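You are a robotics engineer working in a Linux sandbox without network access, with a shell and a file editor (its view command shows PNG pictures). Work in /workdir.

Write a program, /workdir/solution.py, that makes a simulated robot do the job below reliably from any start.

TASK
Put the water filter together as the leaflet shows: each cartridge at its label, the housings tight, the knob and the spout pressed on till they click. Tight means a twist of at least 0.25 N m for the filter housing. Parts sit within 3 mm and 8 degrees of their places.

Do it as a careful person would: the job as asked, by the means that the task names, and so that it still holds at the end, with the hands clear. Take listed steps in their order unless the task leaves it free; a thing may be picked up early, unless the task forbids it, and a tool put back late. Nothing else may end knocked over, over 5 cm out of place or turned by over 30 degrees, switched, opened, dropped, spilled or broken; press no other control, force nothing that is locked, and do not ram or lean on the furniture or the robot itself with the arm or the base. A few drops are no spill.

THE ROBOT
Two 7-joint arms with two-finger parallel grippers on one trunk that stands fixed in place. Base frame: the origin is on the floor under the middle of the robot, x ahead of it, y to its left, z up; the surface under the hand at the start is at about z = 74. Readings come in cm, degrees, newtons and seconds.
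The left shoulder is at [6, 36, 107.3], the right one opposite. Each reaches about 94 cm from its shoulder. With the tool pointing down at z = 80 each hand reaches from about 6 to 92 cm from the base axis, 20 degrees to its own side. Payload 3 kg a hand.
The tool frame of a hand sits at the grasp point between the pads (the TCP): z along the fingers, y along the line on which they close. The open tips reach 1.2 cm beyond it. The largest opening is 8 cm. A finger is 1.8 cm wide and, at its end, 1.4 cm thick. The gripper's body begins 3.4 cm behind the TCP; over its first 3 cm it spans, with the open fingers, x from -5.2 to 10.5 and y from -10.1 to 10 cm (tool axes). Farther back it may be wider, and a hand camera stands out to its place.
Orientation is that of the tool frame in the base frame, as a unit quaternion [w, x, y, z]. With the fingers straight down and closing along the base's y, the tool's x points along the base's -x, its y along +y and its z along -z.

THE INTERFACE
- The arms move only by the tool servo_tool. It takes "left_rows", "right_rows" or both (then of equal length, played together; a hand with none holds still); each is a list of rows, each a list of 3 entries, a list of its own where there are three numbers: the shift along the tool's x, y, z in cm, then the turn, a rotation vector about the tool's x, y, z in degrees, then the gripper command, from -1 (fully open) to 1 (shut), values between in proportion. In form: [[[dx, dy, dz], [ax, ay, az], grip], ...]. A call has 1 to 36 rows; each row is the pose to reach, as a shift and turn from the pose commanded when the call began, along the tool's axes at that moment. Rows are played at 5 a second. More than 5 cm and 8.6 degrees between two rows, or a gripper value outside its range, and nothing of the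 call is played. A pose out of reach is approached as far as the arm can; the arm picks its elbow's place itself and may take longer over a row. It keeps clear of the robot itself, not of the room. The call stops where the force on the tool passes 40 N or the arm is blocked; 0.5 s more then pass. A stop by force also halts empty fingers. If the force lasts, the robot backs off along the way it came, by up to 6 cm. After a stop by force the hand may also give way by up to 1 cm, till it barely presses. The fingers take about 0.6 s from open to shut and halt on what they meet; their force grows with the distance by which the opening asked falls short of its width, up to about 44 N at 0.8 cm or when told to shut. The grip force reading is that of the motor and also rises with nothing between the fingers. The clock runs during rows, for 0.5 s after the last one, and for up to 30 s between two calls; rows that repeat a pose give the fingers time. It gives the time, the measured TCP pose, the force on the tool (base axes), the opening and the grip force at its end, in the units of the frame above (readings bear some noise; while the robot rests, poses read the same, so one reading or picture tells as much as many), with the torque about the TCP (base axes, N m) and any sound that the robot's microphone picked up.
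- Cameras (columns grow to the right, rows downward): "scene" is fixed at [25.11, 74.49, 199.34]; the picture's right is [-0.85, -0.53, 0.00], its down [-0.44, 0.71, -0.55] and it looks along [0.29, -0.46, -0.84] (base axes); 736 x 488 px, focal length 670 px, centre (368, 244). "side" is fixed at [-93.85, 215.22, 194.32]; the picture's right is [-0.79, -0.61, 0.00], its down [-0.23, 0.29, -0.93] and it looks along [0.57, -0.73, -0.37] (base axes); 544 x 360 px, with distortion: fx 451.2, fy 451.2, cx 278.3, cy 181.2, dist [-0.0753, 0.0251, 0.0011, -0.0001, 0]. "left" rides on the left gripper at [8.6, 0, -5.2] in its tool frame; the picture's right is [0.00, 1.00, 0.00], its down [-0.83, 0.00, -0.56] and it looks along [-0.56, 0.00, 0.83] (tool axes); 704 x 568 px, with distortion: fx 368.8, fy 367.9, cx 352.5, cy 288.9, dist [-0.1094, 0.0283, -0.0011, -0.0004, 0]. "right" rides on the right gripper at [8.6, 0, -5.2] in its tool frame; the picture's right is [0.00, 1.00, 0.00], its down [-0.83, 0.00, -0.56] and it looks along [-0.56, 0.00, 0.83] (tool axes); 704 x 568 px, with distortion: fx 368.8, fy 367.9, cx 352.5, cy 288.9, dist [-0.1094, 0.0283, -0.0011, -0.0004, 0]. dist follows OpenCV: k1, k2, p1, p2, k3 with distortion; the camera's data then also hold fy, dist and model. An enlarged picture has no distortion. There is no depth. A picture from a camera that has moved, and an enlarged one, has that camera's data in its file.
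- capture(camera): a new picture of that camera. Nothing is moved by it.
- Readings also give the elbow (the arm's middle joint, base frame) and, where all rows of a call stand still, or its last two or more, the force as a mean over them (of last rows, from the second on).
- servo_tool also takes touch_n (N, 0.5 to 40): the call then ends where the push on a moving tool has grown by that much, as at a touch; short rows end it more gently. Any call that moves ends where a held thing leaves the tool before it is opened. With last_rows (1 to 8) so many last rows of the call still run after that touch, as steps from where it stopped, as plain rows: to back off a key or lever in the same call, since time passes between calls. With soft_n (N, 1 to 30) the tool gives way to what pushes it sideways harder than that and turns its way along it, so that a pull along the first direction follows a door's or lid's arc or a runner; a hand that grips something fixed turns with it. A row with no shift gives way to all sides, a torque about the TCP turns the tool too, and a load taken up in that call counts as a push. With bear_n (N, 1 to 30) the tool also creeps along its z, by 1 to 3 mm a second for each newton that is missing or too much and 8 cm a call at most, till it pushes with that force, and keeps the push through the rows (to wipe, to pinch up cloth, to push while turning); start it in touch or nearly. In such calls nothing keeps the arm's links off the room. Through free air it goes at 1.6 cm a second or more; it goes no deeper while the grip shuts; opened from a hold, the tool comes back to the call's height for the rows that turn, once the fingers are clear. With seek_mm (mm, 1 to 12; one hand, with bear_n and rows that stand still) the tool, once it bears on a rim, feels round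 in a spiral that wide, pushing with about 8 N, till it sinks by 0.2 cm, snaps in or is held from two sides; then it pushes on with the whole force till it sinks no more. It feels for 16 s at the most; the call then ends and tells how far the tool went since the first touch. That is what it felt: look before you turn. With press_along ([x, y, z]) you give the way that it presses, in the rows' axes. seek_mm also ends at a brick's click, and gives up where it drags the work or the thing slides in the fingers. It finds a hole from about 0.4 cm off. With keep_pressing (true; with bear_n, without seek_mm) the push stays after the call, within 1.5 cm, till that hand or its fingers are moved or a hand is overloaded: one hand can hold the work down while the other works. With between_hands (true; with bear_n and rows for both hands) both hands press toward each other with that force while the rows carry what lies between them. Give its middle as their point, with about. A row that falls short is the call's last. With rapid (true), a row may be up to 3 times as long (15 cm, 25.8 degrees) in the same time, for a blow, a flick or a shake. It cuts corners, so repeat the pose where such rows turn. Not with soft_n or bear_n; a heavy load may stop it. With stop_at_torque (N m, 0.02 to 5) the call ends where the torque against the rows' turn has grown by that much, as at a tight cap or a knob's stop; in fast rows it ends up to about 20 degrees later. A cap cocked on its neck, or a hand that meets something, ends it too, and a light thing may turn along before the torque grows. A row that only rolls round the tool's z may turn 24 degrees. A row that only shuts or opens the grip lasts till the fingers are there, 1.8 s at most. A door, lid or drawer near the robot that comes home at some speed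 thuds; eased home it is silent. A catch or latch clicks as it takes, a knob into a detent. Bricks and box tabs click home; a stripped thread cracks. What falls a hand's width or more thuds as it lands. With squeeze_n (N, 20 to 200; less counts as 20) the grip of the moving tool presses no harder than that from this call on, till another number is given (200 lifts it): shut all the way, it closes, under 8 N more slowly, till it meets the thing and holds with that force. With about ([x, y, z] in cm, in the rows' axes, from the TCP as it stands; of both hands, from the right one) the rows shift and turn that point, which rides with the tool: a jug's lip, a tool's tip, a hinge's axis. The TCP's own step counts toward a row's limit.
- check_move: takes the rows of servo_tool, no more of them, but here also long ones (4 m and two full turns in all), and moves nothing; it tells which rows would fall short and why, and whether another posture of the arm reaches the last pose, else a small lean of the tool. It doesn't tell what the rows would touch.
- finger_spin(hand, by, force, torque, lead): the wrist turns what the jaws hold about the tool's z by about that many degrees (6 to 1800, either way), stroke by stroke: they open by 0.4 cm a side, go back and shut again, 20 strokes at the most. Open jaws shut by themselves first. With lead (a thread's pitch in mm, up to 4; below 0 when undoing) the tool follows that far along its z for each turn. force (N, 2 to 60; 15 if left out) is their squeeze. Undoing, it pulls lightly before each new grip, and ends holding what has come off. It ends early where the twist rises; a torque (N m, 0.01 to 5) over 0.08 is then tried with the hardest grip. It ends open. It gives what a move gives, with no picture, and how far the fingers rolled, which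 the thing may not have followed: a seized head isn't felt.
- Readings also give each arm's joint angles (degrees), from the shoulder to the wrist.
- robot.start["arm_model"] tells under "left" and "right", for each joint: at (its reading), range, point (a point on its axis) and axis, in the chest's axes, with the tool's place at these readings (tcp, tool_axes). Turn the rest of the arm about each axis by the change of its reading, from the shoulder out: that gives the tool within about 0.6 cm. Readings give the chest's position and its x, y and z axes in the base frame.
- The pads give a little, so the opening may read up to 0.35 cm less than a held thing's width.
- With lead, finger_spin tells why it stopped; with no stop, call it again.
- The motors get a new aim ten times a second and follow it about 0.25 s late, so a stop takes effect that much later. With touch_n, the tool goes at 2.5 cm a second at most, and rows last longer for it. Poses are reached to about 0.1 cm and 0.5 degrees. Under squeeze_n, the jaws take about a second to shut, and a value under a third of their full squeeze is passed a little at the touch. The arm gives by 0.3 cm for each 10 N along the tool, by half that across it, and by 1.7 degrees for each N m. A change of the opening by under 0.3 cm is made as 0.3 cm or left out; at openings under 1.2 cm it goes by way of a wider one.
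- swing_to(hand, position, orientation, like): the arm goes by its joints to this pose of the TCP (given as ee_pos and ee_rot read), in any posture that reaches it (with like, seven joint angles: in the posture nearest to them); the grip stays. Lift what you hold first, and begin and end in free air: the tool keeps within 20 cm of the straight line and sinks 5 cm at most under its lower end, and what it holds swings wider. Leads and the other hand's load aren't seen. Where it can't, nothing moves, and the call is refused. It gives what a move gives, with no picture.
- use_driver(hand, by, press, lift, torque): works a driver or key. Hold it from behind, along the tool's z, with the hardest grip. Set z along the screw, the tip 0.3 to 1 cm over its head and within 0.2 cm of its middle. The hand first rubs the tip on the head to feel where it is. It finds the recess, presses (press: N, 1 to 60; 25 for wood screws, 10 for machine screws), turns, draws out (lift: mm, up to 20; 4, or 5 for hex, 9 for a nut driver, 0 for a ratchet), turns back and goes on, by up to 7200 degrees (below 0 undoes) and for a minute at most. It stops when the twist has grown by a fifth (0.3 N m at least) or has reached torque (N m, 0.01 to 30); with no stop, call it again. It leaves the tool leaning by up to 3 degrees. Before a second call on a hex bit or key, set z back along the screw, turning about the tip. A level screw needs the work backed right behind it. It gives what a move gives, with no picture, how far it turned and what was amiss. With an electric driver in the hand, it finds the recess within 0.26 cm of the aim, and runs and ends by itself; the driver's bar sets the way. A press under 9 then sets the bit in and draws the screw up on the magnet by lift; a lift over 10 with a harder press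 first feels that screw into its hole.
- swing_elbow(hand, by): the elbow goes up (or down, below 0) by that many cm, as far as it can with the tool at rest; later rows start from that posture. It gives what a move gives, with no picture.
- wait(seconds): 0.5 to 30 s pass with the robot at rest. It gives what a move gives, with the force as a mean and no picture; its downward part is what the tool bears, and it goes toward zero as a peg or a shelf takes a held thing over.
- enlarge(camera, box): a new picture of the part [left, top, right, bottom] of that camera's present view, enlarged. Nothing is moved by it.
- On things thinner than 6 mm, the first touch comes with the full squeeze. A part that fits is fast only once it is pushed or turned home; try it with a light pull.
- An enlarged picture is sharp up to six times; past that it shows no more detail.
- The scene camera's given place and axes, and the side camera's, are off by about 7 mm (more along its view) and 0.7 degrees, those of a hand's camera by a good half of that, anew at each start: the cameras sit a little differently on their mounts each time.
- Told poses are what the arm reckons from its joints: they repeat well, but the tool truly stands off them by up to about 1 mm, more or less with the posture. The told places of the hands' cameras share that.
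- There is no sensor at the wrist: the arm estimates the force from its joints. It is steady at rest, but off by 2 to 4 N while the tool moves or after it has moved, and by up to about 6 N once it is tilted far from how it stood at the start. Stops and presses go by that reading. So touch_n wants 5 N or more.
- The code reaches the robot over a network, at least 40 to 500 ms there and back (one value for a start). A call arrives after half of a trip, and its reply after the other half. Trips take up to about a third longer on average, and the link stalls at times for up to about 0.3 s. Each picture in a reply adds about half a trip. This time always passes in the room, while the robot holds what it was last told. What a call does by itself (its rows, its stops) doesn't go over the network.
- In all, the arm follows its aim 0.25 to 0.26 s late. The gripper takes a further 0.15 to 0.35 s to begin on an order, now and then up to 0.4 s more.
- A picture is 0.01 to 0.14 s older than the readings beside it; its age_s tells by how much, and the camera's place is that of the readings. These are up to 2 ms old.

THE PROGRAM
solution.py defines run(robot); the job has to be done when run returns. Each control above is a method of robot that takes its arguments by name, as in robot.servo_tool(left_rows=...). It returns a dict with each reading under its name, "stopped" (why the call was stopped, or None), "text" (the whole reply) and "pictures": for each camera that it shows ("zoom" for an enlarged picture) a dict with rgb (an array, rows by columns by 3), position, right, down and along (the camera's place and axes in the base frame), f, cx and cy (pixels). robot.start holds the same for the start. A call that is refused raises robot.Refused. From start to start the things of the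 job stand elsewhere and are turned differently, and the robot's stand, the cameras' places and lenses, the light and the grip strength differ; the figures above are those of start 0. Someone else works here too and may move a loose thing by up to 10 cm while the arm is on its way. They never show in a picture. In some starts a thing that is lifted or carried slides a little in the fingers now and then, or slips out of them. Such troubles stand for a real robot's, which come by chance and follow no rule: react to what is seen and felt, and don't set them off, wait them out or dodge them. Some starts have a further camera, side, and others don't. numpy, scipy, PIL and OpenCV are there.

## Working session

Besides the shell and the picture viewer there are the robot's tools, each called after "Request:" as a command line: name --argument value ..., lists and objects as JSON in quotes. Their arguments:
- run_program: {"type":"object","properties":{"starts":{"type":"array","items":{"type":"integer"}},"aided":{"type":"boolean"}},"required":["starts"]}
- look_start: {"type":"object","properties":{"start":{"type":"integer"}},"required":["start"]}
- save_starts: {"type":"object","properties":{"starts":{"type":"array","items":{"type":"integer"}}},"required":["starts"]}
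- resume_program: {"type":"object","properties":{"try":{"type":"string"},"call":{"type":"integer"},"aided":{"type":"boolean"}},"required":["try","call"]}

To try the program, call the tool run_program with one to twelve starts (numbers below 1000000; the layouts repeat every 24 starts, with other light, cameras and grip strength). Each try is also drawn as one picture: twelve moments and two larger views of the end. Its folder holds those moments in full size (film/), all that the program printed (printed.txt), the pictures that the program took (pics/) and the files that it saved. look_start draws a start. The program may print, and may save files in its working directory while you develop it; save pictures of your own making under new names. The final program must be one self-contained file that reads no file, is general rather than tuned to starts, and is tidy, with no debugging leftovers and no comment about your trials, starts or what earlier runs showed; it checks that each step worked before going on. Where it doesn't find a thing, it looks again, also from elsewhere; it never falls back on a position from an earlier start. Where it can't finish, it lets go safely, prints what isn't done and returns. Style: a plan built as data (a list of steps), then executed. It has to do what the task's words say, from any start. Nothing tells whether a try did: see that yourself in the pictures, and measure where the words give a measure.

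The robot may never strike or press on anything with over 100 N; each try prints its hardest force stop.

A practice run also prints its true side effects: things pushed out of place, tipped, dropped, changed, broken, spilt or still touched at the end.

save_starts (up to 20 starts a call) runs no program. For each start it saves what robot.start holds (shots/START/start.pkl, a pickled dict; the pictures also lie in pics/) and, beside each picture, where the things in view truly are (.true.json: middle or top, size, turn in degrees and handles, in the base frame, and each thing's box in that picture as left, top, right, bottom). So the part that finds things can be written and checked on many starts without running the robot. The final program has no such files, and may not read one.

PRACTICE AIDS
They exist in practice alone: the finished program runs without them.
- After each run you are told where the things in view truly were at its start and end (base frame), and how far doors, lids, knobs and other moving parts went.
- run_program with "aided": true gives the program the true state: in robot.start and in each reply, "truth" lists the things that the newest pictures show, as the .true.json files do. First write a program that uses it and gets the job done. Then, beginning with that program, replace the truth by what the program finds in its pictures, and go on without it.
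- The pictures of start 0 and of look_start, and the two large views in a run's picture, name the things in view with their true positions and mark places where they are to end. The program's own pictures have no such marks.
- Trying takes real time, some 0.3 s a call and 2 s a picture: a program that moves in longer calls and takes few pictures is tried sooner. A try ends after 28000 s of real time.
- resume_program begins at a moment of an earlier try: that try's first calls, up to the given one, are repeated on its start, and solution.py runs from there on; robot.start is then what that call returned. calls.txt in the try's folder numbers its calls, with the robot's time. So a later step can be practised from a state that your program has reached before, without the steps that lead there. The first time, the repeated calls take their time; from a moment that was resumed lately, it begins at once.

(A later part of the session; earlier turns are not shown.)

```bash
cd /workdir && cat src/30_vision.py src/40_shapes.py
```

```text
# -------------------------------------------------------------------------------------- vision

TO_TONES = np.float32([[1, 0, 0], [-1, -1, 1], [0, 1, 0]])
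FIXED = 1e-3
MOUNT_SPREAD = (0.3, 0.3, 0.6, 0.3, 0.3, 0.3)


BLUE, GREEN, YELLOW, RED, BLACK, WHITE, GLASS, PALE, WOOD, PINE, TINTED, NOT_PINE = range(12)


def ramp(value, zero, one):
    return np.clip((value - zero) / (one - zero), 0, 1)


def colour_shares(tones):
    """How far tones are each of the colours above, from 0 to 1."""
    red, blue, light = np.moveaxis(tones, -1, 0)
    wood = ramp(red - blue, 0.25, 0.55)
    is_blue = ramp(blue - red, 0.05, 0.35) * ramp(blue, -0.05, 0.1)
    green = ramp(-red, 0.12, 0.3) * ramp(-blue, 0.05, 0.2)
    yellow = ramp(-blue - 1.5 * red, 0.15, 0.4) * ramp(-blue, 0.45, 0.65)
    pale = (1 - wood) * (1 - is_blue) * (1 - green)
    white = pale * ramp(red - blue, 0.35, 0.2) * ramp(light, -1.1, -0.6)
    glass = ramp(red - blue, 0.55, 0.35) * (1 - green) * ramp(-light, 0.2, 0.5)
    pine = wood * ramp(-red - blue, 0.01, 0.08) * ramp(red / (0.01 + abs(blue)), 0.9, 0.75) * (1 - yellow)
    is_red = ramp(red + blue, 0.17, 0.35) * ramp(red, 0.3, 0.5)
    return is_blue, green, yellow, is_red, pale * ramp(-light, 1.0, 1.4), white, glass, pale, wood, pine, 1 - white, 1 - pine


class View:
    """One undistorted picture of a hand's camera.

    Its tones are log red over green, log blue over green and log green, against the white of
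    the camera's first picture.
    """

    def __init__(self, picture, arm):
        left, _, right = np.linalg.svd(np.array([picture["right"], picture["down"], picture["along"]]).T)
        self.told, self.arm, self.tool = Pose(np.array(picture["position"]), left @ right), arm, arm.pose
        self.focal, self.middle = picture["f"], np.array([picture["cx"], picture["cy"]]) - 0.5
        self.rgb = cv2.GaussianBlur(picture["rgb"].astype(np.float32), (0, 0), 0.6) + 5
        self.size = np.array(self.rgb.shape[1::-1])
        if arm.white is None:
            logs = np.log(self.rgb).reshape(-1, 3)
            arm.white = np.median(logs[np.argsort(logs[:, 2])[int(0.96 * len(logs)):int(0.99 * len(logs))]], 0)
        self.open = np.ones(self.rgb.shape[:2], np.uint8)
        fingers = finger_balls(arm.width)[:, :3] * (1.25, 1, 1)
        for side, (low, high) in product((-1, 1), ((-1.2, 2), (-4, -1))):
            piece = fingers[(side * fingers[:, 1] > 0) & (low < fingers[:, 2]) & (fingers[:, 2] < high)]
            self.cover(arm.pose.place(piece), 0.2)
        self.cover(arm.pose.place(lattice((-2, 2.2), (-10, 10), (-3.4,))), 0.1)

    @property
    def pose(self):
        return self.told.times(self.arm.mounted)

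    def project(self, points):
        local = self.pose.local(points)
        return local[..., :2] * (self.focal / np.maximum(local[..., 2:], 0.5)) + self.middle

    def cover(self, points, margin):
        """Sets aside the pixels in and round the outline of these points."""
        if len(points):
            hull = cv2.convexHull(np.clip(self.project(points), -2e4, 2e4).astype(np.int32))
            scale = self.focal / length(points - self.pose.p).mean()
            cv2.fillConvexPoly(self.open, hull, 0)
            cv2.polylines(self.open, [hull], True, 0, max(1, int(2 * margin * scale)))

    def without(self, bodies):
        """The same picture with these sets of points set aside."""
        view = copy(self)
        view.shares, view.open = self.shares, self.open.copy()
        for points in bodies:
            if (self.pose.local(points)[:, 2] > 1).all():
                view.cover(points, 0.15)
        return view

    def shows(self, pixels):
        index = np.clip(pixels + 0.5, 0, self.size - 1).astype(int)
        return (np.abs(pixels - self.size / 2) < self.size / 2 - 4).all(-1) & (self.open[index[..., 1], index[..., 0]] > 0)

    def colours(self, pixels):
        flat = pixels.reshape(-1, 2).astype(np.float32)
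        grid = np.resize(flat, (len(flat) // 512 + 1, 512, 2))
        colours = cv2.remap(self.rgb, grid, None, cv2.INTER_LINEAR, borderMode=cv2.BORDER_REPLICATE)
        return colours.reshape(-1, 3)[:len(flat)].reshape(*pixels.shape[:-1], 3)

    def tones(self, points):
        """The tones at these points, and which of them are in sight."""
        pixels = self.project(points)
        return (np.log(self.colours(pixels)) - self.arm.white) @ TO_TONES, self.shows(pixels)

    @cached_property
    def shares(self):
        tones = (np.log(self.rgb) - self.arm.white) @ TO_TONES
        return np.stack([(255 * share).astype(np.uint8) for share in colour_shares(tones)], -1)

    def shades(self, points, colours):
        """How far these points show the colours asked for, and which of them are in sight."""
        pixels = self.project(points)
        index = np.clip(pixels + 0.5, 0, self.size - 1).astype(int)
        return self.shares[index[..., 1], index[..., 0], colours] / 255, self.shows(pixels)

    def edges(self, points, tangents, reach):
        """The nearest strong edge across each outline point, averaged along its tangent's length.

        Gives its offset in cm, the direction of that offset, and its strength (0 for none).
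        """
        sight = points - self.pose.p
        across = unit(np.cross(sight, tangents))
        pixels = self.project(points)
        scale = self.project(points + 0.01 * across) - pixels
        run = self.project(points + tangents) - pixels
        normal = unit(np.stack([-run[:, 1], run[:, 0]], 1))
        scale = (scale * normal).sum(1) / 0.01
        span = max(reach * np.abs(scale).mean(), 1.5)
        blur = max(span / 5, 0.7, self.focal / 900)
        steps = np.arange(-24, 25) * (span + 2 * blur) / 24
        line = pixels[:, None] + normal[:, None] * steps[:, None]
        colours = self.colours(line + np.linspace(-1, 1, 5)[:, None, None, None] * run[:, None]).mean(0)
        tones = colours / colours.mean(1, keepdims=True) @ TO_TONES * (1, 1, 0.45)
        pitch = steps[1] - steps[0]
        slope = length(gaussian_filter1d(tones, blur / pitch, axis=1, order=1, mode="nearest")) * blur / pitch * 2.5
        peaks = (slope[:, 1:-1] > slope[:, :-2]) & (slope[:, 1:-1] >= slope[:, 2:]) & (np.abs(steps[1:-1]) <= span)
        best = (slope[:, 1:-1] * peaks * np.exp(-0.5 * (steps[1:-1] / span) ** 2)).argmax(1) + 1
        before, top, after = (slope[np.arange(len(best)), best + k] for k in (-1, 0, 1))
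        offset = steps[best] + pitch * np.clip(0.5 * (before - after) / np.minimum(before - 2 * top + after, -1e-9), -1, 1)
        return offset / scale, across, top * peaks.any(1)


def unhidden(points, eye, solids):
    """Which points have a free line of sight to the eye."""
    ray = points[:, None] + unit(eye - points)[:, None] * np.r_[0.3:3:0.45, 3:20:1.1][:, None]
    free = np.ones(len(points), bool)
    for solid in solids:
        if len(points) and solid.distance(ray[0, 12]) < 22:
            free &= solid.distance(ray).min(1) > 0
    return free


def nearest(views, point, count):
    """So many of the views that show a point, the nearest first."""
    return sorted((view for view in views if view.shows(view.project(point))), key=lambda view: length(view.pose.p - point))[:count]


def fit_outline(pose, outline, views, spread, reaches, solids=(), hub=None, calibrate=False):
    """Moves a pose till the outline lies on the pictures' edges.

    outline(eye) gives points and tangents in the pose's axes; spread tells how far the pose may
    be off along and about them, or those of hub. With calibrate, the camera's mount is corrected
    as well. Gives the pose and the share of the outline in sight that lies on edges.
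    """
    hub = hub or pose
    inner = hub.inverse().times(pose)
    spread = np.concatenate([spread, MOUNT_SPREAD if calibrate else []])
    change, share = np.zeros(len(spread)), 0.0
    if calibrate:
        change[6:] = views[0].arm.mount
    for reach in reaches:
        now, rows, offsets, weights, noises = hub.nudged(change).times(inner), [], [], [], []
        for view in views:
            points, tangents = outline(now.local(view.pose.p))
            points, tangents = now.place(points), tangents @ now.R.T
            keep = view.shows(view.project(points)) & unhidden(points, view.pose.p, solids)
            if keep.sum() < 4:
                continue
            points = points[keep]
            offset, across, strength = view.edges(points, tangents[keep], reach)
            row = [across @ hub.R, np.radians(np.cross(points - hub.nudged(change).p, across)) @ hub.R]
            if calibrate:
                row += [-across @ view.pose.R, -np.radians(np.cross(points - view.pose.p, across)) @ view.pose.R]
            rows.append(np.hstack(row))
            offsets.append(offset)
            weights.append(ramp(strength, 0.03, 0.15))
            noises.append(np.hypot(max(reach / 4, 0.03), 0.4 * length(points - view.pose.p) / view.focal))
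        if not rows:
            return now, 0.0
        rows, offsets, weights, noises = (np.concatenate(each) for each in (rows, offsets, weights, noises))
        step = np.zeros(len(spread))
        for _ in range(6):
            misfit = (offsets - rows @ step) / noises
            trust = weights / (1 + misfit ** 2) ** 1.5 / noises ** 2 / 3
            step = np.linalg.solve(rows.T @ (rows * trust[:, None]) + np.diag(spread ** -2.0),
                                   rows.T @ (trust * offsets) - change / spread ** 2)
        change += step
        share = (weights * (np.abs(misfit) < 2)).sum() / (len(weights) + 8)
        if calibrate:
            views[0].arm.remount(change[6:])
    return hub.nudged(change).times(inner), share


def centre_camera(arm, views):
    """Shifts the camera's mount sideways till the two pads show where they are."""
    points, tangents = join([segment((0.9, y, -0.3), (0.9, y, 0.8), 6) for y in np.array([-1, 1]) * (arm.width / 2 + 0.95)])
    for reach in (0.35, 0.2):
        shifts = []
        for view in views:
            offset, across, _ = view.edges(view.tool.place(points), tangents @ view.tool.R.T, reach)
            shifts.append((offset / (across @ view.pose.R[:, 0])).reshape(2, -1))
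        arm.remount(arm.mount - np.eye(6)[0] * np.median(np.hstack(shifts), 1).mean())


def join(pieces):
    return tuple(np.concatenate(each) for each in zip(*pieces))


def segment(start, end, count):
    start, end = np.array(start, float), np.array(end, float)
    return start + np.outer((np.arange(count) + 0.5) / count, end - start), np.tile((end - start) / count, (count, 1))


def spokes(count):
    angles = np.arange(count) * 2 * np.pi / count
    return np.stack([np.cos(angles), np.sin(angles), 0 * angles], 1)


def rim(eye, centre, radius, half=0, count=32):
    """A level circle: all of it, its half that faces the eye (1) or the other half (-1)."""
    out = spokes(count)
    points = centre + radius * out
    keep = half * (out * unit(eye - points)).sum(1) >= 0
    return points[keep], 0.08 * radius * np.cross(Z, out)[keep]


def flanks(eye, centre, radius, low, high, count):
    """The two straight edges of an upright cylinder's outline."""
    toward = (eye - centre) * (1, 1, 0)
    if length(toward) < radius + 1.5:
        return np.zeros((0, 3)), np.zeros((0, 3))
    apart = np.degrees(np.arccos(radius / length(toward)))
    feet = [centre + radius * heading(bearing(toward) + side * apart) for side in (-1, 1)]
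    return join([segment(foot + low * Z, foot + high * Z, count) for foot in feet])


class Skin(NamedTuple):
    """Points on and round a thing, with the way each faces, the colour it shows and its weight."""
    points: np.ndarray
    normals: np.ndarray
    colours: np.ndarray
    weights: np.ndarray


def patch(points, normals, colour, weight):
    points = np.array(points, float).reshape(-1, 3)
    return points, np.broadcast_to(normals, points.shape), np.full(len(points), colour), np.full(len(points), weight / len(points))


def band(radius, heights, colour, weight):
    return patch([radius * spokes(12) + z * Z for z in heights], np.tile(spokes(12), (len(heights), 1)), colour, weight)


def face(z, radii, colour, weight):
    return patch([radius * spokes(12) + z * Z for radius in radii], np.sign(z) * Z, colour, weight)


def skin_of(*patches):
    return Skin(*join(patches))


def likeness(poses, skin, views):
    """For a stack of poses: the share of the skin that shows its colours, and in how many views it is seen."""
    axes = poses.R.transpose(0, 2, 1)
    points, normals = poses.p[:, None] + skin.points @ axes, skin.normals @ axes
    total, looks = np.zeros((2, len(points)))
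    for view in views:
        facing = np.maximum((normals @ unit(view.pose.p - poses.p)[..., None])[..., 0], 0) * skin.weights
        facing /= facing.sum(1, keepdims=True) + 1e-9
        shares, seen = view.shades(points, skin.colours)
        total += (facing * seen * shares).sum(1)
        looks += (facing * seen).sum(1)
    return total / (looks + 0.15), looks


def climb(pose, rate, spread, rounds=9):
    """The pose near this one that rate(poses) puts highest, by ever narrower sampling; and its rating."""
    draws = np.random.default_rng(0).normal(size=(rounds, 60, 6)) * spread
    for narrowing, changes in zip(np.geomspace(1, 0.15, rounds), draws):
        changes = narrowing * changes
        ratings = rate(Pose(pose.place(changes[:, :3]), pose.R @ turn(changes[:, 3:])))
        pose = pose.nudged(changes[np.argsort(ratings)[-7:]].mean(0))
    return pose, rate(stack([pose]))[0]


def best_of(findings):
    """The best of several poses, each given with its rating."""
    return max(findings, key=lambda found: found[1])


def spot(skin, views, places, yaws):
    """The level pose, near one of these places and yaws, at which a skin matches best; and its likeness."""
    def rate(poses):
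        return likeness(poses, skin, views)[0]

    ratings = np.array([rate(Pose(places, turn(yaw * Z)[None])) for yaw in yaws])
    spread = (1, 1, 0, 0, 0, 3 if len(yaws) > 1 else 0)
    return best_of(climb(level(*places[ratings[k].argmax()], yaws[k]), rate, spread) for k in np.argsort(ratings.max(1))[-3:])


# ---------------------------------------------------------------------------- what stands about

TABLE = 74.0
BOARD_TOP = TABLE + 1.2
PEG_SHOULDER = TABLE + 2.1
BASE_TOP = TABLE + 3.5

# The base's axes: x along it toward the spout's end, y away from the labels, z from its top.
NECKS = [np.array([x, 0.0, 0.0]) for x in (-12.0, -3.5, 5.0)]
LABELS = [neck - 4.7 * Y for neck in NECKS]
STEM = np.array([12.5, 3.6, 0.0])
SOCKET = np.array([12.5, -2.8, 0.0])
SOCKET_HEIGHT = 2.2
HOLDER = np.array([7.5, -2.1, 0.0])
SLOPE = np.array([0.0, 9.6, 26.5])


@dataclass(eq=False)
class Shape:
    """How a thing looks and what room it takes, in its own axes."""
    name: str
    skin: Skin
    outline: Callable
    solids: list


def frame(half_x, half_y, step=2.5):
    """Points along the sides of a level rectangle."""
    xs, ys = (np.linspace(-half, half, int(2 * half / step) + 2) for half in (half_x, half_y))
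    return np.vstack([lattice(xs, (-half_y, half_y), (0,)), lattice((-half_x, half_x), ys[1:-1], (0,))])


def rectangle(middle, half_x, half_y, step):
    corners = np.array([(-1, -1, 0), (1, -1, 0), (1, 1, 0), (-1, 1, 0)]) * (half_x, half_y, 0) + middle
    return join([segment(corners[k - 1], corners[k], round(2 * (half_y, half_x)[k % 2] / step) + 2) for k in range(4)])


def board(name, solids):
    skin = skin_of(patch([frame(11.2, 9.2), frame(11.2, 9.2) * 0.8], Z, PINE, 1), patch(frame(13, 11), Z, NOT_PINE, 0.6))
    return Shape(name, skin, lambda eye: rectangle(0, 12, 10, 1), [block((-12, -10, -1.2), (12, 10, 0)), *solids])


ROOM = Shape(
    "room",
    skin_of(*[patch(np.vstack([lattice(np.arange(-55, -3, 3), side * np.array([0.7, 2]), (0,)),
                               lattice(side * np.array([-0.7, -2]), np.r_[3:30:2, 92:115:2], (0,))]), Z, colour, 1)
              for side, colour in ((1, WOOD), (-1, PALE))]),
    lambda eye: join([segment(-55 * X, 0 * X, 40), segment(0 * Y, 118 * Y, 80)]),
    [block((-82, -9, -50), (9, 200, 0)), block((0.8, -9, -50), (50, 200, 200)), block((-150, -50, -50), (9, -0.8, 200))])

LEAFLET = Shape(
    "leaflet",
    skin_of(patch([x * X + 0.04 * SLOPE for x in np.linspace(-20.3, 20.3, 15)], Z, WHITE, 1),
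            patch(lattice(np.linspace(-20, 20, 15), (-0.8, -2), (0,)), Z, WOOD, 0.7),
            *[patch([side * x * X + share * SLOPE for side in (-1, 1) for share in np.arange(0.03, 0.4, 0.05)], Z, colour, 0.6)
              for x, colour in ((19, WHITE), (20.5, WHITE), (22, TINTED))]),
    lambda eye: join([segment(-21 * X, 21 * X, 40), *[segment(x * X, x * X + SLOPE, 20) for x in (-21, 21)]]),
    [block((-21, 0, 0), (21, length(SLOPE), 0)).moved(Pose(foot * Y, swing(Y, SLOPE * (1, side, 1))))
     for foot, side in ((0, 1), (2 * SLOPE[1], -1))] + [block((-21, 4.8, 0), (21, 14.4, 13))])

BASE = Shape(
    "base",
    skin_of(patch(frame(15.3, 5.9), Z, WHITE, 1), patch(frame(17, 7.5), Z, TINTED, 0.6),
            patch(lattice(np.linspace(-14, 9, 12), (-3.3,), (0,)), Z, WHITE, 0.3),
            patch([label + (x, y, 0) for label in LABELS for x in (-3.1, 0, 3.1) for y in (-0.6, 0.6)], Z, TINTED, 0.5),
            patch(frame(19, 10) - 3.5 * Z, Z, WOOD, 0.5)),
    lambda eye: join([rectangle(label, 3.5, 0.89, 0.55) for label in LABELS]
                     + [rim(eye, SOCKET + SOCKET_HEIGHT * Z, radius, count=20) for radius in (0.66, 1.05)]),
    [block((-16, -6.5, -3.5), (16, 6.5, 0)), post(STEM, 0.4, 1.6), post(SOCKET, 1.08, SOCKET_HEIGHT),
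     *[post(neck, radius, height) for neck in NECKS for radius, height in ((2.33, 1.3), (0.5, 2.8))]])

LABEL_SKIN = skin_of(*[patch([label + lattice(xs, ys, (0,)) for label in LABELS], Z, colour, 1)
                       for grown, colour in ((-0.25, TINTED), (0.25, WHITE))
                       for xs, ys in (((-3.5 - grown, 3.5 + grown), (-0.5, 0, 0.5)), ((-3, -1.5, 0, 1.5, 3), (-0.89 - grown, 0.89 + grown)))])

SEAL_BOARD = board("seal board", [post((x, -5, 0), *size) for x in (-8.5, 0, 8.5) for size in ((2.72, 0.9), (2.2, 1.25))])
SPOUT_BOARD = board("spout board", [post(HOLDER, 1.1, 3.5)])
```

```bash
cd /workdir && cat src/50_parts.py src/60_scene.py
```

```text
# ----------------------------------------------------------------------------------- the parts
# A part's axes: z along its axis, toward the end that is up when it is fitted; from its middle.

def surface(cylinder):
    ring = cylinder.radius * spokes(12 if cylinder.radius > 1 else 4) @ swing(Z, cylinder.axis).T
    return np.vstack([cylinder.centre + along * cylinder.axis + ring
                      for along in np.linspace(-cylinder.half, cylinder.half, int(cylinder.half * 1.2) + 2)])


@dataclass(eq=False)
class Kind(Shape):
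    """A kind of part."""
    radius: float
    half: float
    colour: int                 # what it is spotted by
    anchors: np.ndarray         # where that colour is
    hole: float = 0.0           # the radius of a ring's hole
    reversible: bool = False
    holds: tuple = (0.0,)       # where along its axis it may be gripped; the first is for fitting it
    slant: int = 0              # how far the fingers may lean from its axis for that

    @cached_property
    def balls(self):
        """Points on its surface, as balls of no size."""
        return np.pad(np.vstack([surface(solid) for solid in self.solids]), ((0, 0), (0, 1)))


def turned(walls, seams=(), holes=()):
    """The outline of a round part: its walls (radius, low, high), seams between colours, and holes in its ends."""
    def outline(eye):
        pieces = [flanks(eye, 0 * Z, radius, low, high, int(2 * (high - low)) + 1) for radius, low, high in walls]
        for radius, z in ((walls[0][0], walls[0][1]), (walls[-1][0], walls[-1][2])):
            pieces.append(rim(eye, z * Z, radius, -1 if z * (eye[2] - z) > 0 else 1))
        pieces += [rim(eye, z * Z, radius, 1) for radius, z in seams]
        pieces += [rim(eye, z * Z, radius, count=int(8 + 12 * radius)) for radius, z in holes
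                   if np.sign(z) * unit(eye - z * Z)[2] > 0.3]
        return join(pieces)
    return outline


def cartridge(name, colour):
    return Kind(name, skin_of(band(1.85, (-3.7, -2, 0, 2, 3.7), colour, 1), face(4.75, (0.9, 1.6), WHITE, 0.5),
                              face(-4.75, (0.9, 1.6), WHITE, 0.5)),
                turned([(1.88, -4.75, -4.15), (1.85, -4.15, 4.15), (1.88, 4.15, 4.75)], [(1.87, -4.15), (1.87, 4.15)],
                       [(0.55, -4.6), (0.55, 4.6)]),
                [post(-4.75 * Z, 1.9, 9.5)], 1.9, 4.75, colour, np.outer((-2.5, 0, 2.5), Z), reversible=True,
                holds=(3.0, 0.0, -3.0), slant=30)


CARTRIDGES = [cartridge("sediment cartridge", YELLOW), cartridge("carbon cartridge", BLACK),
              cartridge("mineral cartridge", GREEN)]

HOUSING = Kind("housing",
               skin_of(band(2.8, (4.2, 5.3), BLUE, 1), face(5.65, (1, 2.5), BLUE, 1), face(-5.65, (2.3,), GLASS, 0.2),
                       band(2.6, (-5.2, -3.5, -1, 2), GLASS, 1.2)),
               turned([(2.79, -5.62, 4.0), (2.86, 4.0, 5.3), (2.77, 5.3, 5.6)], [(2.86, 4.0)]),
               [post(-5.62 * Z, 2.9, 11.24)], 2.9, 5.62, BLUE, [4.75 * Z], holds=(4.6, 1.5, -1.5, -4.3))

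KNOB = Kind("knob", skin_of(band(1.35, (-0.8, 0, 0.8), BLUE, 1), face(1.1, (0.7, 1.25), BLUE, 0.7), face(-1.1, (0.8, 1.25), BLUE, 0.7)),
            turned([(1.365, -1.01, 1.0)]), [post(-1.1 * Z, 1.4, 2.2)], 1.4, 1.1, BLUE, [0 * Z], holds=(0.9, 0.0, -0.5), slant=30)


def collar(colour, ground):
    """The chrome collar as it looks on a ground."""
    zones = ((1.3, 1.65), colour, 1), ((0.75,), ground, 0.3), ((2.2,), ground, 0.7)
    return Kind("collar", skin_of(*[face(z, *zone) for z, zone in product((-0.7, 0.7), zones)]),
                turned([(1.78, -0.68, 0.68)], holes=list(product((1.11, 1.8), (-0.61, 0.61)))),
                [post(-0.7 * Z, 1.8, 1.4)], 1.8, 0.7, colour, [0.7 * Z], hole=1.15, reversible=True, holds=(0.9, 0.3), slant=30)


COLLAR, COLLAR_ON_BASE = collar(PALE, WOOD), collar(TINTED, WHITE)

SEAL = Kind("seal", skin_of(face(0.2, (2.55, 2.75), RED, 1), face(-0.2, (2.55, 2.75), RED, 1)),
            turned([(2.9, -0.13, 0.13)]),
            [post(-0.2 * Z, 2.9, 0.4)], 2.9, 0.2, RED, [0.2 * Z], hole=2.4, reversible=True,
            holds=(1.11, 0.7, 0.3))
SEAL_WALL = 2.58

SPOUT_LINE = np.array([(0, 0, -8.1), *[(0, -3.6 * (1 - np.cos(a)), 3.9 + 3.6 * np.sin(a)) for a in np.linspace(0, np.pi, 9)],
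                       (0, -7.2, 2.4)])
SPOUT_GRIP = np.array([0, -0.45, 5.6])
TUBE, TUBE_RUNS = join([segment(start, end, int(2 * length(end - start))) for start, end in zip(SPOUT_LINE, SPOUT_LINE[1:])])


def spout_outline(eye):
    across = unit(np.cross(eye - TUBE, TUBE_RUNS))
    return join([(TUBE + side * across, 0.7 * TUBE_RUNS) for side in (-0.6, 0.6)] + [rim(eye, SPOUT_LINE[0], 0.6, 1, 24)])


def foot_outline(eye):
    return join([flanks(eye, 0 * Z, 0.6, -8.1, -3, 10), rim(eye, SPOUT_LINE[0], 0.6, 1, 48)])


def chrome(some, ups):
    """The skin of some of the spout's tube. It mirrors the table, but for where it faces up."""
    patches = []
    for up in ups:
        points, aside = TUBE[some] + 0.3 * up, unit(np.cross(TUBE_RUNS[some], up))
        patches += [patch([points + off * aside, points - off * aside], up, colour, weight)
                    for off, colour, weight in ((0.25, PALE, 1), (1.2, WOOD, 0.5))]
    return skin_of(*patches)


SPOUT = Kind("spout", chrome(np.s_[::2], (X, -X)), spout_outline,
             [rod(start, end, 0.6) for start, end in zip(SPOUT_LINE, SPOUT_LINE[1:])], 0.6, 8.1, PALE, TUBE[1::3],
             holds=(2, -1, -4, -7))
FOOT = skin_of(*[patch(lattice((-0.2, 0, 0.2), (0.6,), heights), Y, colour, 1)
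                 for heights, colour in (((-7.7, -7.2, -6.5), PALE), ((-8.7, -9.3, -10), WOOD))])
ARCH = chrome(TUBE[:, 2] > 6.2, [Z])


@dataclass(eq=False)
class Thing:
    shape: Shape
    pose: Pose

    def solids(self):
        return [solid.moved(self.pose) for solid in self.shape.solids]

    def surfaces(self):
        return [surface(solid) for solid in self.solids()]

    @property
    def balls(self):
        return np.pad(self.pose.place(self.shape.balls[:, :3]), ((0, 0), (0, 1)))

    @property
    def tilt(self):
        return angle_between(self.pose.R[:, 2], Z)


def seeds(kind, views, solids, low, high):
    """Places between two corners where the views agree on the kind's colour, the likeliest first."""
    heights = TABLE + (np.arange(0.4, 5.6, 0.55) if kind.hole or kind is SPOUT else np.arange(1, 2 * kind.half + 5, 1.2))
    grid = np.stack(np.meshgrid(np.arange(low[0], high[0], 0.5), np.arange(low[1], high[1], 0.5), heights, indexing="ij"), -1)
    total, looks = np.zeros((2, *grid.shape[:3]), np.float32)
    for view in views:
        shares, seen = view.shades(grid.astype(np.float32), kind.colour)
        total += shares * seen
        looks += seen
    off = np.hypot(*np.mgrid[-4:4.1:0.5, -4:4.1:0.5])
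    zones = [(off < 0.6, 1), (abs(off - 1.8) < 0.3, -1.3)] if kind is SPOUT else [(off < 1.1, 1)]
    if kind.hole:
        zones = [((kind.hole < off) & (off < kind.radius), 1), (abs(off - kind.radius - 0.6) < 0.3, -0.7), (off < kind.hole - 0.4, -0.3)]
    votes = cv2.filter2D(total / (looks + 0.7), -1, sum(weight * zone / zone.sum() for zone, weight in zones))
    points, votes = grid[votes > 0.15], votes[votes > 0.15]
    for solid in solids:
        if isinstance(solid, Box) or solid.radius > kind.hole:
            free = solid.distance(points) > -0.2
            points, votes = points[free], votes[free]
    while len(points):
        seed = points[votes.argmax()]
        yield seed
        apart = length((points - seed) * (1, 1, 0.6)) > 2.2
        points, votes = points[apart], votes[apart]


def gap_under(kind, poses, solids):
    """How far a part is from what it should rest on, at each of a stack of poses."""
    return clearances(*carried(poses, kind.balls), solids).min(1, initial=5)


def rating(kind, views, solids):
    """Rates poses by their likeness, less for being sunk into things or afloat over them."""
    def rate(poses):
        gap = gap_under(kind, poses, solids)
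        return likeness(poses, kind.skin, views)[0] - 0.3 * np.maximum(-gap - 0.25, 0) - 0.15 * np.maximum(gap - 0.3, 0)
    return rate


def refit(kind, pose, views, solids):
    """The pose fitted to the part's edges, and the share of them found; less if it neither stands nor lies level."""
    tilting = min(12 / kind.half, 12)
    if kind is SPOUT:
        pose, share = fit_outline(pose, kind.outline, views, (0.6, 0.6, 0.6, 4, 4, 6), (0.5, 0.4, 0.3, 0.2, 0.15), solids)
        return pose.shifted(-np.clip(gap_under(kind, stack([pose]), solids), -0.3, 0.3) * Z), share
    pose, share = fit_outline(pose, kind.outline, views, (0.6, 0.6, 0.6, tilting, tilting, FIXED), (0.5, 0.4, 0.3, 0.2, 0.15), solids)
    axis = pose.R[:, 2] * (-1 if kind.reversible and pose.R[2, 2] < 0 else 1)
    flat = unit(axis * (1, 1, 0))
    standing = (np.eye(3) if axis[2] > 0 else DOWN, kind.half, (0.3, 0.3, FIXED, FIXED, FIXED, FIXED))
    lying = (np.stack([np.cross(Z, flat), Z, flat], 1), kind.radius - 0.05, (0.3, FIXED, 0.3, FIXED, tilting, FIXED))
    for (R, height, spread), floor in product((standing, lying), (TABLE, BOARD_TOP, PEG_SHOULDER, BASE_TOP)):
        if angle_between(axis, R[:, 2]) < 3 + 0.8 * tilting and abs(floor + height - pose.p[2]) < 0.4:
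            rested = fit_outline(Pose(np.append(pose.p[:2], floor + height), R), kind.outline, views, spread, (0.3, 0.2, 0.15), solids)
            if rested[1] > share - 0.15:
                return rested
    return Pose(pose.p, swing(Z, axis)), share - 0.15


def hollow_end(pose, views, solids):
    """Which end of the knob shows its dark hole: 1 the upper, -1 the lower."""
    hollow = {}
    for end in (1, -1):
        contrasts = [(0.25, 0.05)]
        for view in views:
            points = pose.place(np.vstack([0.15 * spokes(6), 0.9 * spokes(12)]) + end * KNOB.half * Z)
            tones, seen = view.tones(points)
            facing = end * pose.R[:, 2] @ unit(view.pose.p - pose.p)
            if seen.all() and facing > 0.25 and unhidden(points, view.pose.p, solids).all():
                contrasts.append((np.median(tones[6:, 2]) - tones[:6, 2].mean(), facing ** 2))
        values, weights = np.array(contrasts).T
        hollow[end] = np.average(values, weights=weights)
    return max(hollow, key=hollow.get)


def judged(kind, pose, views, solids):
    """The pose refitted, and its quality: over 1 for a part that is plainly there."""
    pose, share = refit(kind, pose, views, solids)
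    if kind is KNOB and hollow_end(pose, views, solids) > 0:
        pose = Pose(pose.p, pose.R @ DOWN)
    return pose, share + rating(kind, views, solids)(stack([pose]))[0]


def standing_spout(foot, lean, views, solids):
    """The pose and quality of the spout, if it stands in the hole at foot and leans so far toward its mouth."""
    def fitted(yaw):
        hub = level(*foot, yaw)
        pose, share = fit_outline(hub.nudged(np.r_[0 * Z, lean * X]).times(level(*SPOUT.half * Z)), SPOUT.outline, views,
                                  (0.05, 0.05, FIXED, 0.8, 0.8, 8), (0.6, 0.5, 0.4, 0.3, 0.2, 0.15), solids, hub)
        return pose, share + 0.12 + likeness(stack([pose]), ARCH, views)[0][0]

    views, solids = nearest(views, foot + SPOUT.half * Z, 5), [solid for solid in solids if solid.distance(foot) < 30]
    return best_of(map(fitted, range(0, 360, 5)))


def restings(kind):
    """The ways in which a part may stand or lie."""
    if kind is SPOUT:
        return [turn(yaw * Z) @ turn(side * Y) for yaw, side in product(range(0, 360, 10), (-90, 90))]
    return [swing(Z, axis) for axis in ([Z] if kind.hole else [Z, -Z, *spokes(24)])]


def search(kind, views, solids, low, high):
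    """The pose and quality of the likeliest part of this kind between two corners."""
    tilting = min(30 / kind.half, 15)
    best = (None, 0.0)
    for seed in islice(seeds(kind, views, solids, low, high), 8):
        near = [solid for solid in solids if solid.distance(seed) < 2 * kind.half + 5]
        seeing = nearest(views, seed, 6)
        rate = rating(kind, seeing, near)
        starts = [Pose(seed + rise * Z - R @ anchor, R) for rise, anchor, R in product((-1, 0, 1), kind.anchors, restings(kind))]
        ratings, tried = rate(stack(starts)), []
        for k in np.argsort(-ratings):
            if len(tried) < 4 and ratings[k] > 0.15 and all(angle_between(starts[k].R[:, 2], axis) > 35 for axis in tried):
                tried.append(starts[k].R[:, 2])
                pose, score = climb(starts[k], rate, (0.6, 0.6, 0.6, tilting, tilting, 8 * (kind is SPOUT)))
                if score > max(0.45, best[1] - 0.8):
                    best = best_of([best, judged(kind, pose, seeing, solids)])
        if best[1] > 1.45:
            break
    return best


# ----------------------------------------------------------------------------------- the scene

ON_LEVEL = (0.6, 0.6, FIXED, FIXED, FIXED, 3)
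IN_FINGERS = (0.1, 0.03, 0.05, 1, 2, FIXED)
BASE_REACHES = (0.7, 0.5, 0.3, 0.2, 0.12, 0.1)
PLAIN = 1.15
STOCK = [HOUSING] * 3 + CARTRIDGES + [KNOB, SPOUT, COLLAR] + [SEAL] * 3


class Scene:
    """Where things are. The poses of fitted parts are in the base's axes."""

    def __init__(self):
        self.fixtures = {}
        self.loose = []
        self.fitted = []

    @property
    def base(self):
        return self.fixtures[BASE]

    def parts(self, without=None):
        fitted = [Thing(part.shape, self.base.times(part.pose)) for part in self.fitted if part is not without]
        return fitted + [part for part in self.loose if part is not without]

    def solids(self, without=None):
        things = [Thing(shape, pose) for shape, pose in self.fixtures.items()] + self.parts(without)
        return [solid for thing in things for solid in thing.solids()]

    def masked(self, views, without=None):
        """The views with all other parts set aside."""
        bodies = [points for part in self.parts(without) for points in part.surfaces()]
        return [view.without(bodies) for view in views]

    def spot_base(self, views):
        pose, score = spot(BASE.skin, views, lattice(np.arange(48, 92, 1), np.arange(-28, 24, 1.5), (BASE_TOP,)), np.arange(-135, -44, 6))
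        if score < 0.6:
            raise Setback("the base is not in sight")
        self.fixtures[BASE] = pose

    def find_base(self, views):
        """Finds the base where it was, or else anywhere on the table."""
        try:
            self.track_base(self.masked(views), [])
        except Setback:
            self.spot_base(views)
            self.track_base(self.masked(views), [])

    def spot_labels(self, views):
        """The base's pose, near where it was, by the colours in and round its labels."""
        shifts = np.arange(-2.4, 2.5, 0.3)
        return spot(LABEL_SKIN, views, self.base.p + lattice(shifts, shifts, (0,)), bearing(self.base.R[:, 0]) + np.array([-3, 0, 3]))[0]

    def calibrate(self, arm, close, far):
        """Finds how the hand's camera sits: roughly from where each close view puts the labels, then by their edges."""
        arm.remount(np.zeros(6))
        rows, places = [], []
        for view in close:
            sight = self.base.place(LABELS[1]) - view.pose.p
            rows.append(np.hstack([np.eye(2), (np.outer(sight / sight[2], view.pose.R[2]) - view.pose.R)[:2, :2]]))
            places.append(self.spot_labels([view]).place(LABELS[1])[:2])
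        arm.remount(np.pad(np.linalg.lstsq(np.vstack(rows), np.concatenate(places), rcond=None)[0][2:], (0, 4)))
        pose = self.spot_labels(close)
        for views in (close, close + far):
            pose, share = fit_outline(pose, BASE.outline, views, (1, 1, 0.03, FIXED, FIXED, 3), BASE_REACHES, calibrate=True)
        if share < 0.6:
            raise Setback(f"the {arm.name} camera could not be calibrated")
        self.fixtures[BASE] = Pose(np.append(pose.p[:2], BASE_TOP), pose.R)
        centre_camera(arm, close)

    def track_base(self, views, solids):
        def fitted(start):
            return fit_outline(start, BASE.outline, views, ON_LEVEL, BASE_REACHES, solids)

        pose, share = fitted(self.base)
        if share < 0.8 and (moved := fitted(self.spot_labels(views)))[1] > share + 0.1:
            pose, share = moved
        if share < 0.55:
            raise Setback("the base is not where it was")
        self.fixtures[BASE] = pose

    def read_labels(self, views):
        """The cartridge that belongs on each neck, by its label's colour."""
        def share(kind, label):
            shares, seen = join([view.shades(self.base.place(label + frame(3.3, 0.7, 0.5)), kind.colour) for view in views])
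            return shares[seen].mean()

        return max(permutations(CARTRIDGES), key=lambda kinds: sum(map(share, kinds, LABELS)))

    def find_fixtures(self, views):
        x, y, _ = self.base.p
        for shape, xs, ys, z, yaws in (
                (ROOM, np.arange(90, 130, 1), np.arange(-90, -40, 1), TABLE, [0]),
                (LEAFLET, np.arange(x + 5, x + 35, 1.5), np.arange(y - 20, y + 20, 2), TABLE, np.arange(-110, -69, 5)),
                (SEAL_BOARD, np.arange(48, 92, 2), np.arange(y + 15, y + 55, 2), BOARD_TOP, np.arange(-130, -49, 10)),
                (SPOUT_BOARD, np.arange(48, 92, 2), np.arange(y - 55, y - 15, 2), BOARD_TOP, np.arange(-130, -49, 10))):
            pose, score = spot(shape.skin, views, lattice(xs, ys, (z,)), yaws)
            if score < 0.6:
                raise Setback(f"the {shape.name} is not in sight")
            self.fixtures[shape] = pose

    def refit_fixtures(self, views):
        for shape in (ROOM, LEAFLET, SEAL_BOARD, SPOUT_BOARD):
            self.fixtures[shape] = fit_outline(self.fixtures[shape], shape.outline, views, ON_LEVEL, (1, 0.7, 0.5, 0.3))[0]

    def find_parts(self, views):
        """Finds all parts that are not fitted."""
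        self.loose, wanted = [], list(STOCK)
        for part in self.fitted:
            wanted.remove(part.shape)
        for kind in wanted:
            pose, quality = self.find(kind, self.masked(views), self.solids(), (30, self.fixtures[ROOM].p[1]), (self.fixtures[ROOM].p[0], 66))
            if quality > PLAIN - 0.15:
                self.loose.append(Thing(kind, pose))

    def find(self, kind, views, solids, low, high):
        """The pose and quality of the likeliest part of a kind between two corners, or at one of its own places."""
        if kind is SPOUT:
            for foot, lean in ((self.fixtures[SPOUT_BOARD].place(HOLDER), 0), (self.base.place(SOCKET), 3)):
                if (found := standing_spout(foot, lean, views, solids))[1] > PLAIN:
                    return found
            views = [view.without([self.base.place(lattice((-16, 16), (-6.5, 6.5), (-3.5, 0)))]) for view in views]
        found = search(kind, views, solids, low, high)
        if kind is COLLAR and found[1] < PLAIN and any(part.shape is HOUSING for part in self.fitted):
            pose, quality = search(COLLAR_ON_BASE, views, solids, self.base.p - (9, 17, 0), self.base.p + (9, 17, 0))
            found = best_of([found, (pose, quality + 0.1)])
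        return found

    def track(self, part, views):
        """Finds a part again at or near its place."""
        kind, views = part.shape, self.masked(views, part)
        if kind is SPOUT:
            board, share = fit_outline(self.fixtures[SPOUT_BOARD], SPOUT_BOARD.outline, views, ON_LEVEL, (0.7, 0.5, 0.3, 0.2), self.solids())
            if share > 0.35:
                self.fixtures[SPOUT_BOARD] = board
        solids = self.solids(part)
        pose, quality = self.find(kind, views, solids, part.pose.p - 6, part.pose.p + 6)
        if kind is not SPOUT or part.tilt > 10:
            pose, quality = best_of([(pose, quality), judged(kind, part.pose, views, solids)])
        if quality < PLAIN:
            raise Setback(f"the {kind.name} is not where it was")
        part.pose = pose

    def confirm(self, part, view):
        """Corrects a part's place by a picture from just above it."""
        kind, views, solids = part.shape, self.masked([view], part), self.solids(part)
        if kind is SPOUT and part.tilt < 10:
            pose, share = part.pose, likeness(stack([part.pose]), ARCH, views)[0][0] - 0.2
        else:
            spread = (0.3, 0.3, FIXED, FIXED, FIXED, 4 if 20 < part.tilt < 160 else FIXED)
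            pose, share = fit_outline(part.pose, kind.outline, views, spread, (0.5, 0.35, 0.25, 0.15, 0.1), solids, level(*part.pose.p))
        if share < 0.3 or length(pose.p - part.pose.p) > 0.7:
            raise Setback(f"the {kind.name} is not where it was")
        part.pose = pose

    def check_seat(self, part, views):
        """Sees that a seal or a cartridge sits at its place."""
        kind, seat, solids = part.shape, self.base.times(part.pose), self.solids(part)
        askew = [seat.nudged(np.r_[0.4 * low + 0.7 * Z, 14 * np.cross(Z, low)]) for low in spokes(6)] + [seat.shifted(1.3 * Z)]
        pose, share = best_of(fit_outline(start, kind.outline, views, (0.3, 0.3, 0.4, 5, 5, FIXED), (0.5, 0.4, 0.3, 0.2, 0.15, 0.1), solids)
                              for start in [seat] + askew * (kind is SEAL))
        if share < (0.5 if kind is SEAL else 0.25) or length(pose.p - seat.p) > 0.35 or length(turn_vector(seat.R.T @ pose.R)) > 6:
            raise Setback(f"the {kind.name} does not sit at its place")


def see_held(arm, view):
    """Corrects how the held part sits between the fingers; it may have slid there."""
    kind = arm.held.shape
    spread = {SEAL: (0.15, 0.03, 0.2, 3, 4, FIXED), SPOUT: IN_FINGERS}.get(kind, (0.4, 0.03, 0.4, FIXED, 5, FIXED))

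    def fitted(x, z, angle):
        hub = arm.pose.nudged(np.array([x, 0, z, 0, angle, 0]))
        return fit_outline(hub.times(arm.held.pose), kind.outline, [view], spread, (0.6, 0.45, 0.3, 0.2, 0.12, 0.1), hub=hub)

    pose, share = fitted(0, 0, 0)
    if share < 0.7 and kind is not SPOUT:
        slid = best_of(fitted(*slide) for slide in product((-1, 0, 1), (0, 0.8, 1.6, 2.4), (-8, 0, 8)))
        if slid[1] > share + 0.25:
            pose, share = slid
    if share > 0.3:
        arm.held.pose = arm.pose.inverse().times(pose)
    elif kind is not SPOUT:
        raise Setback(f"the {kind.name} is not seen in the fingers")


def see_foot(arm, view):
    """Corrects how the spout hangs in the fingers, by its foot as it shows against the table."""
    def fitted(sideways, forward):
        hub = arm.pose.nudged(np.array([0, 0, 0, sideways, forward, 0]))
        pose, share = fit_outline(hub.times(arm.held.pose), foot_outline, [view], IN_FINGERS, (0.25, 0.15, 0.1, 0.08), hub=hub)
        return pose, share + likeness(stack([pose]), FOOT, [view])[0][0]

    pose, quality = best_of(fitted(*turns) for turns in product((-1.2, -0.6, 0, 0.6, 1.2), np.arange(-7, 7.1, 1)))
    if quality > 1:
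        arm.held.pose = arm.pose.inverse().times(pose)


def at_rest(kind, pose):
    """The pose in which a part comes to rest on the table when it is let go of in this one."""
    axis = pose.R[:, 2]
    if abs(axis[2]) > 0.7:
        return Pose(np.append(pose.p[:2], TABLE + kind.half), swing(axis, np.sign(axis[2]) * Z) @ pose.R)
    return Pose(np.append(pose.p[:2], TABLE + kind.radius), swing(axis, unit(axis * (1, 1, 0))) @ pose.R)
```

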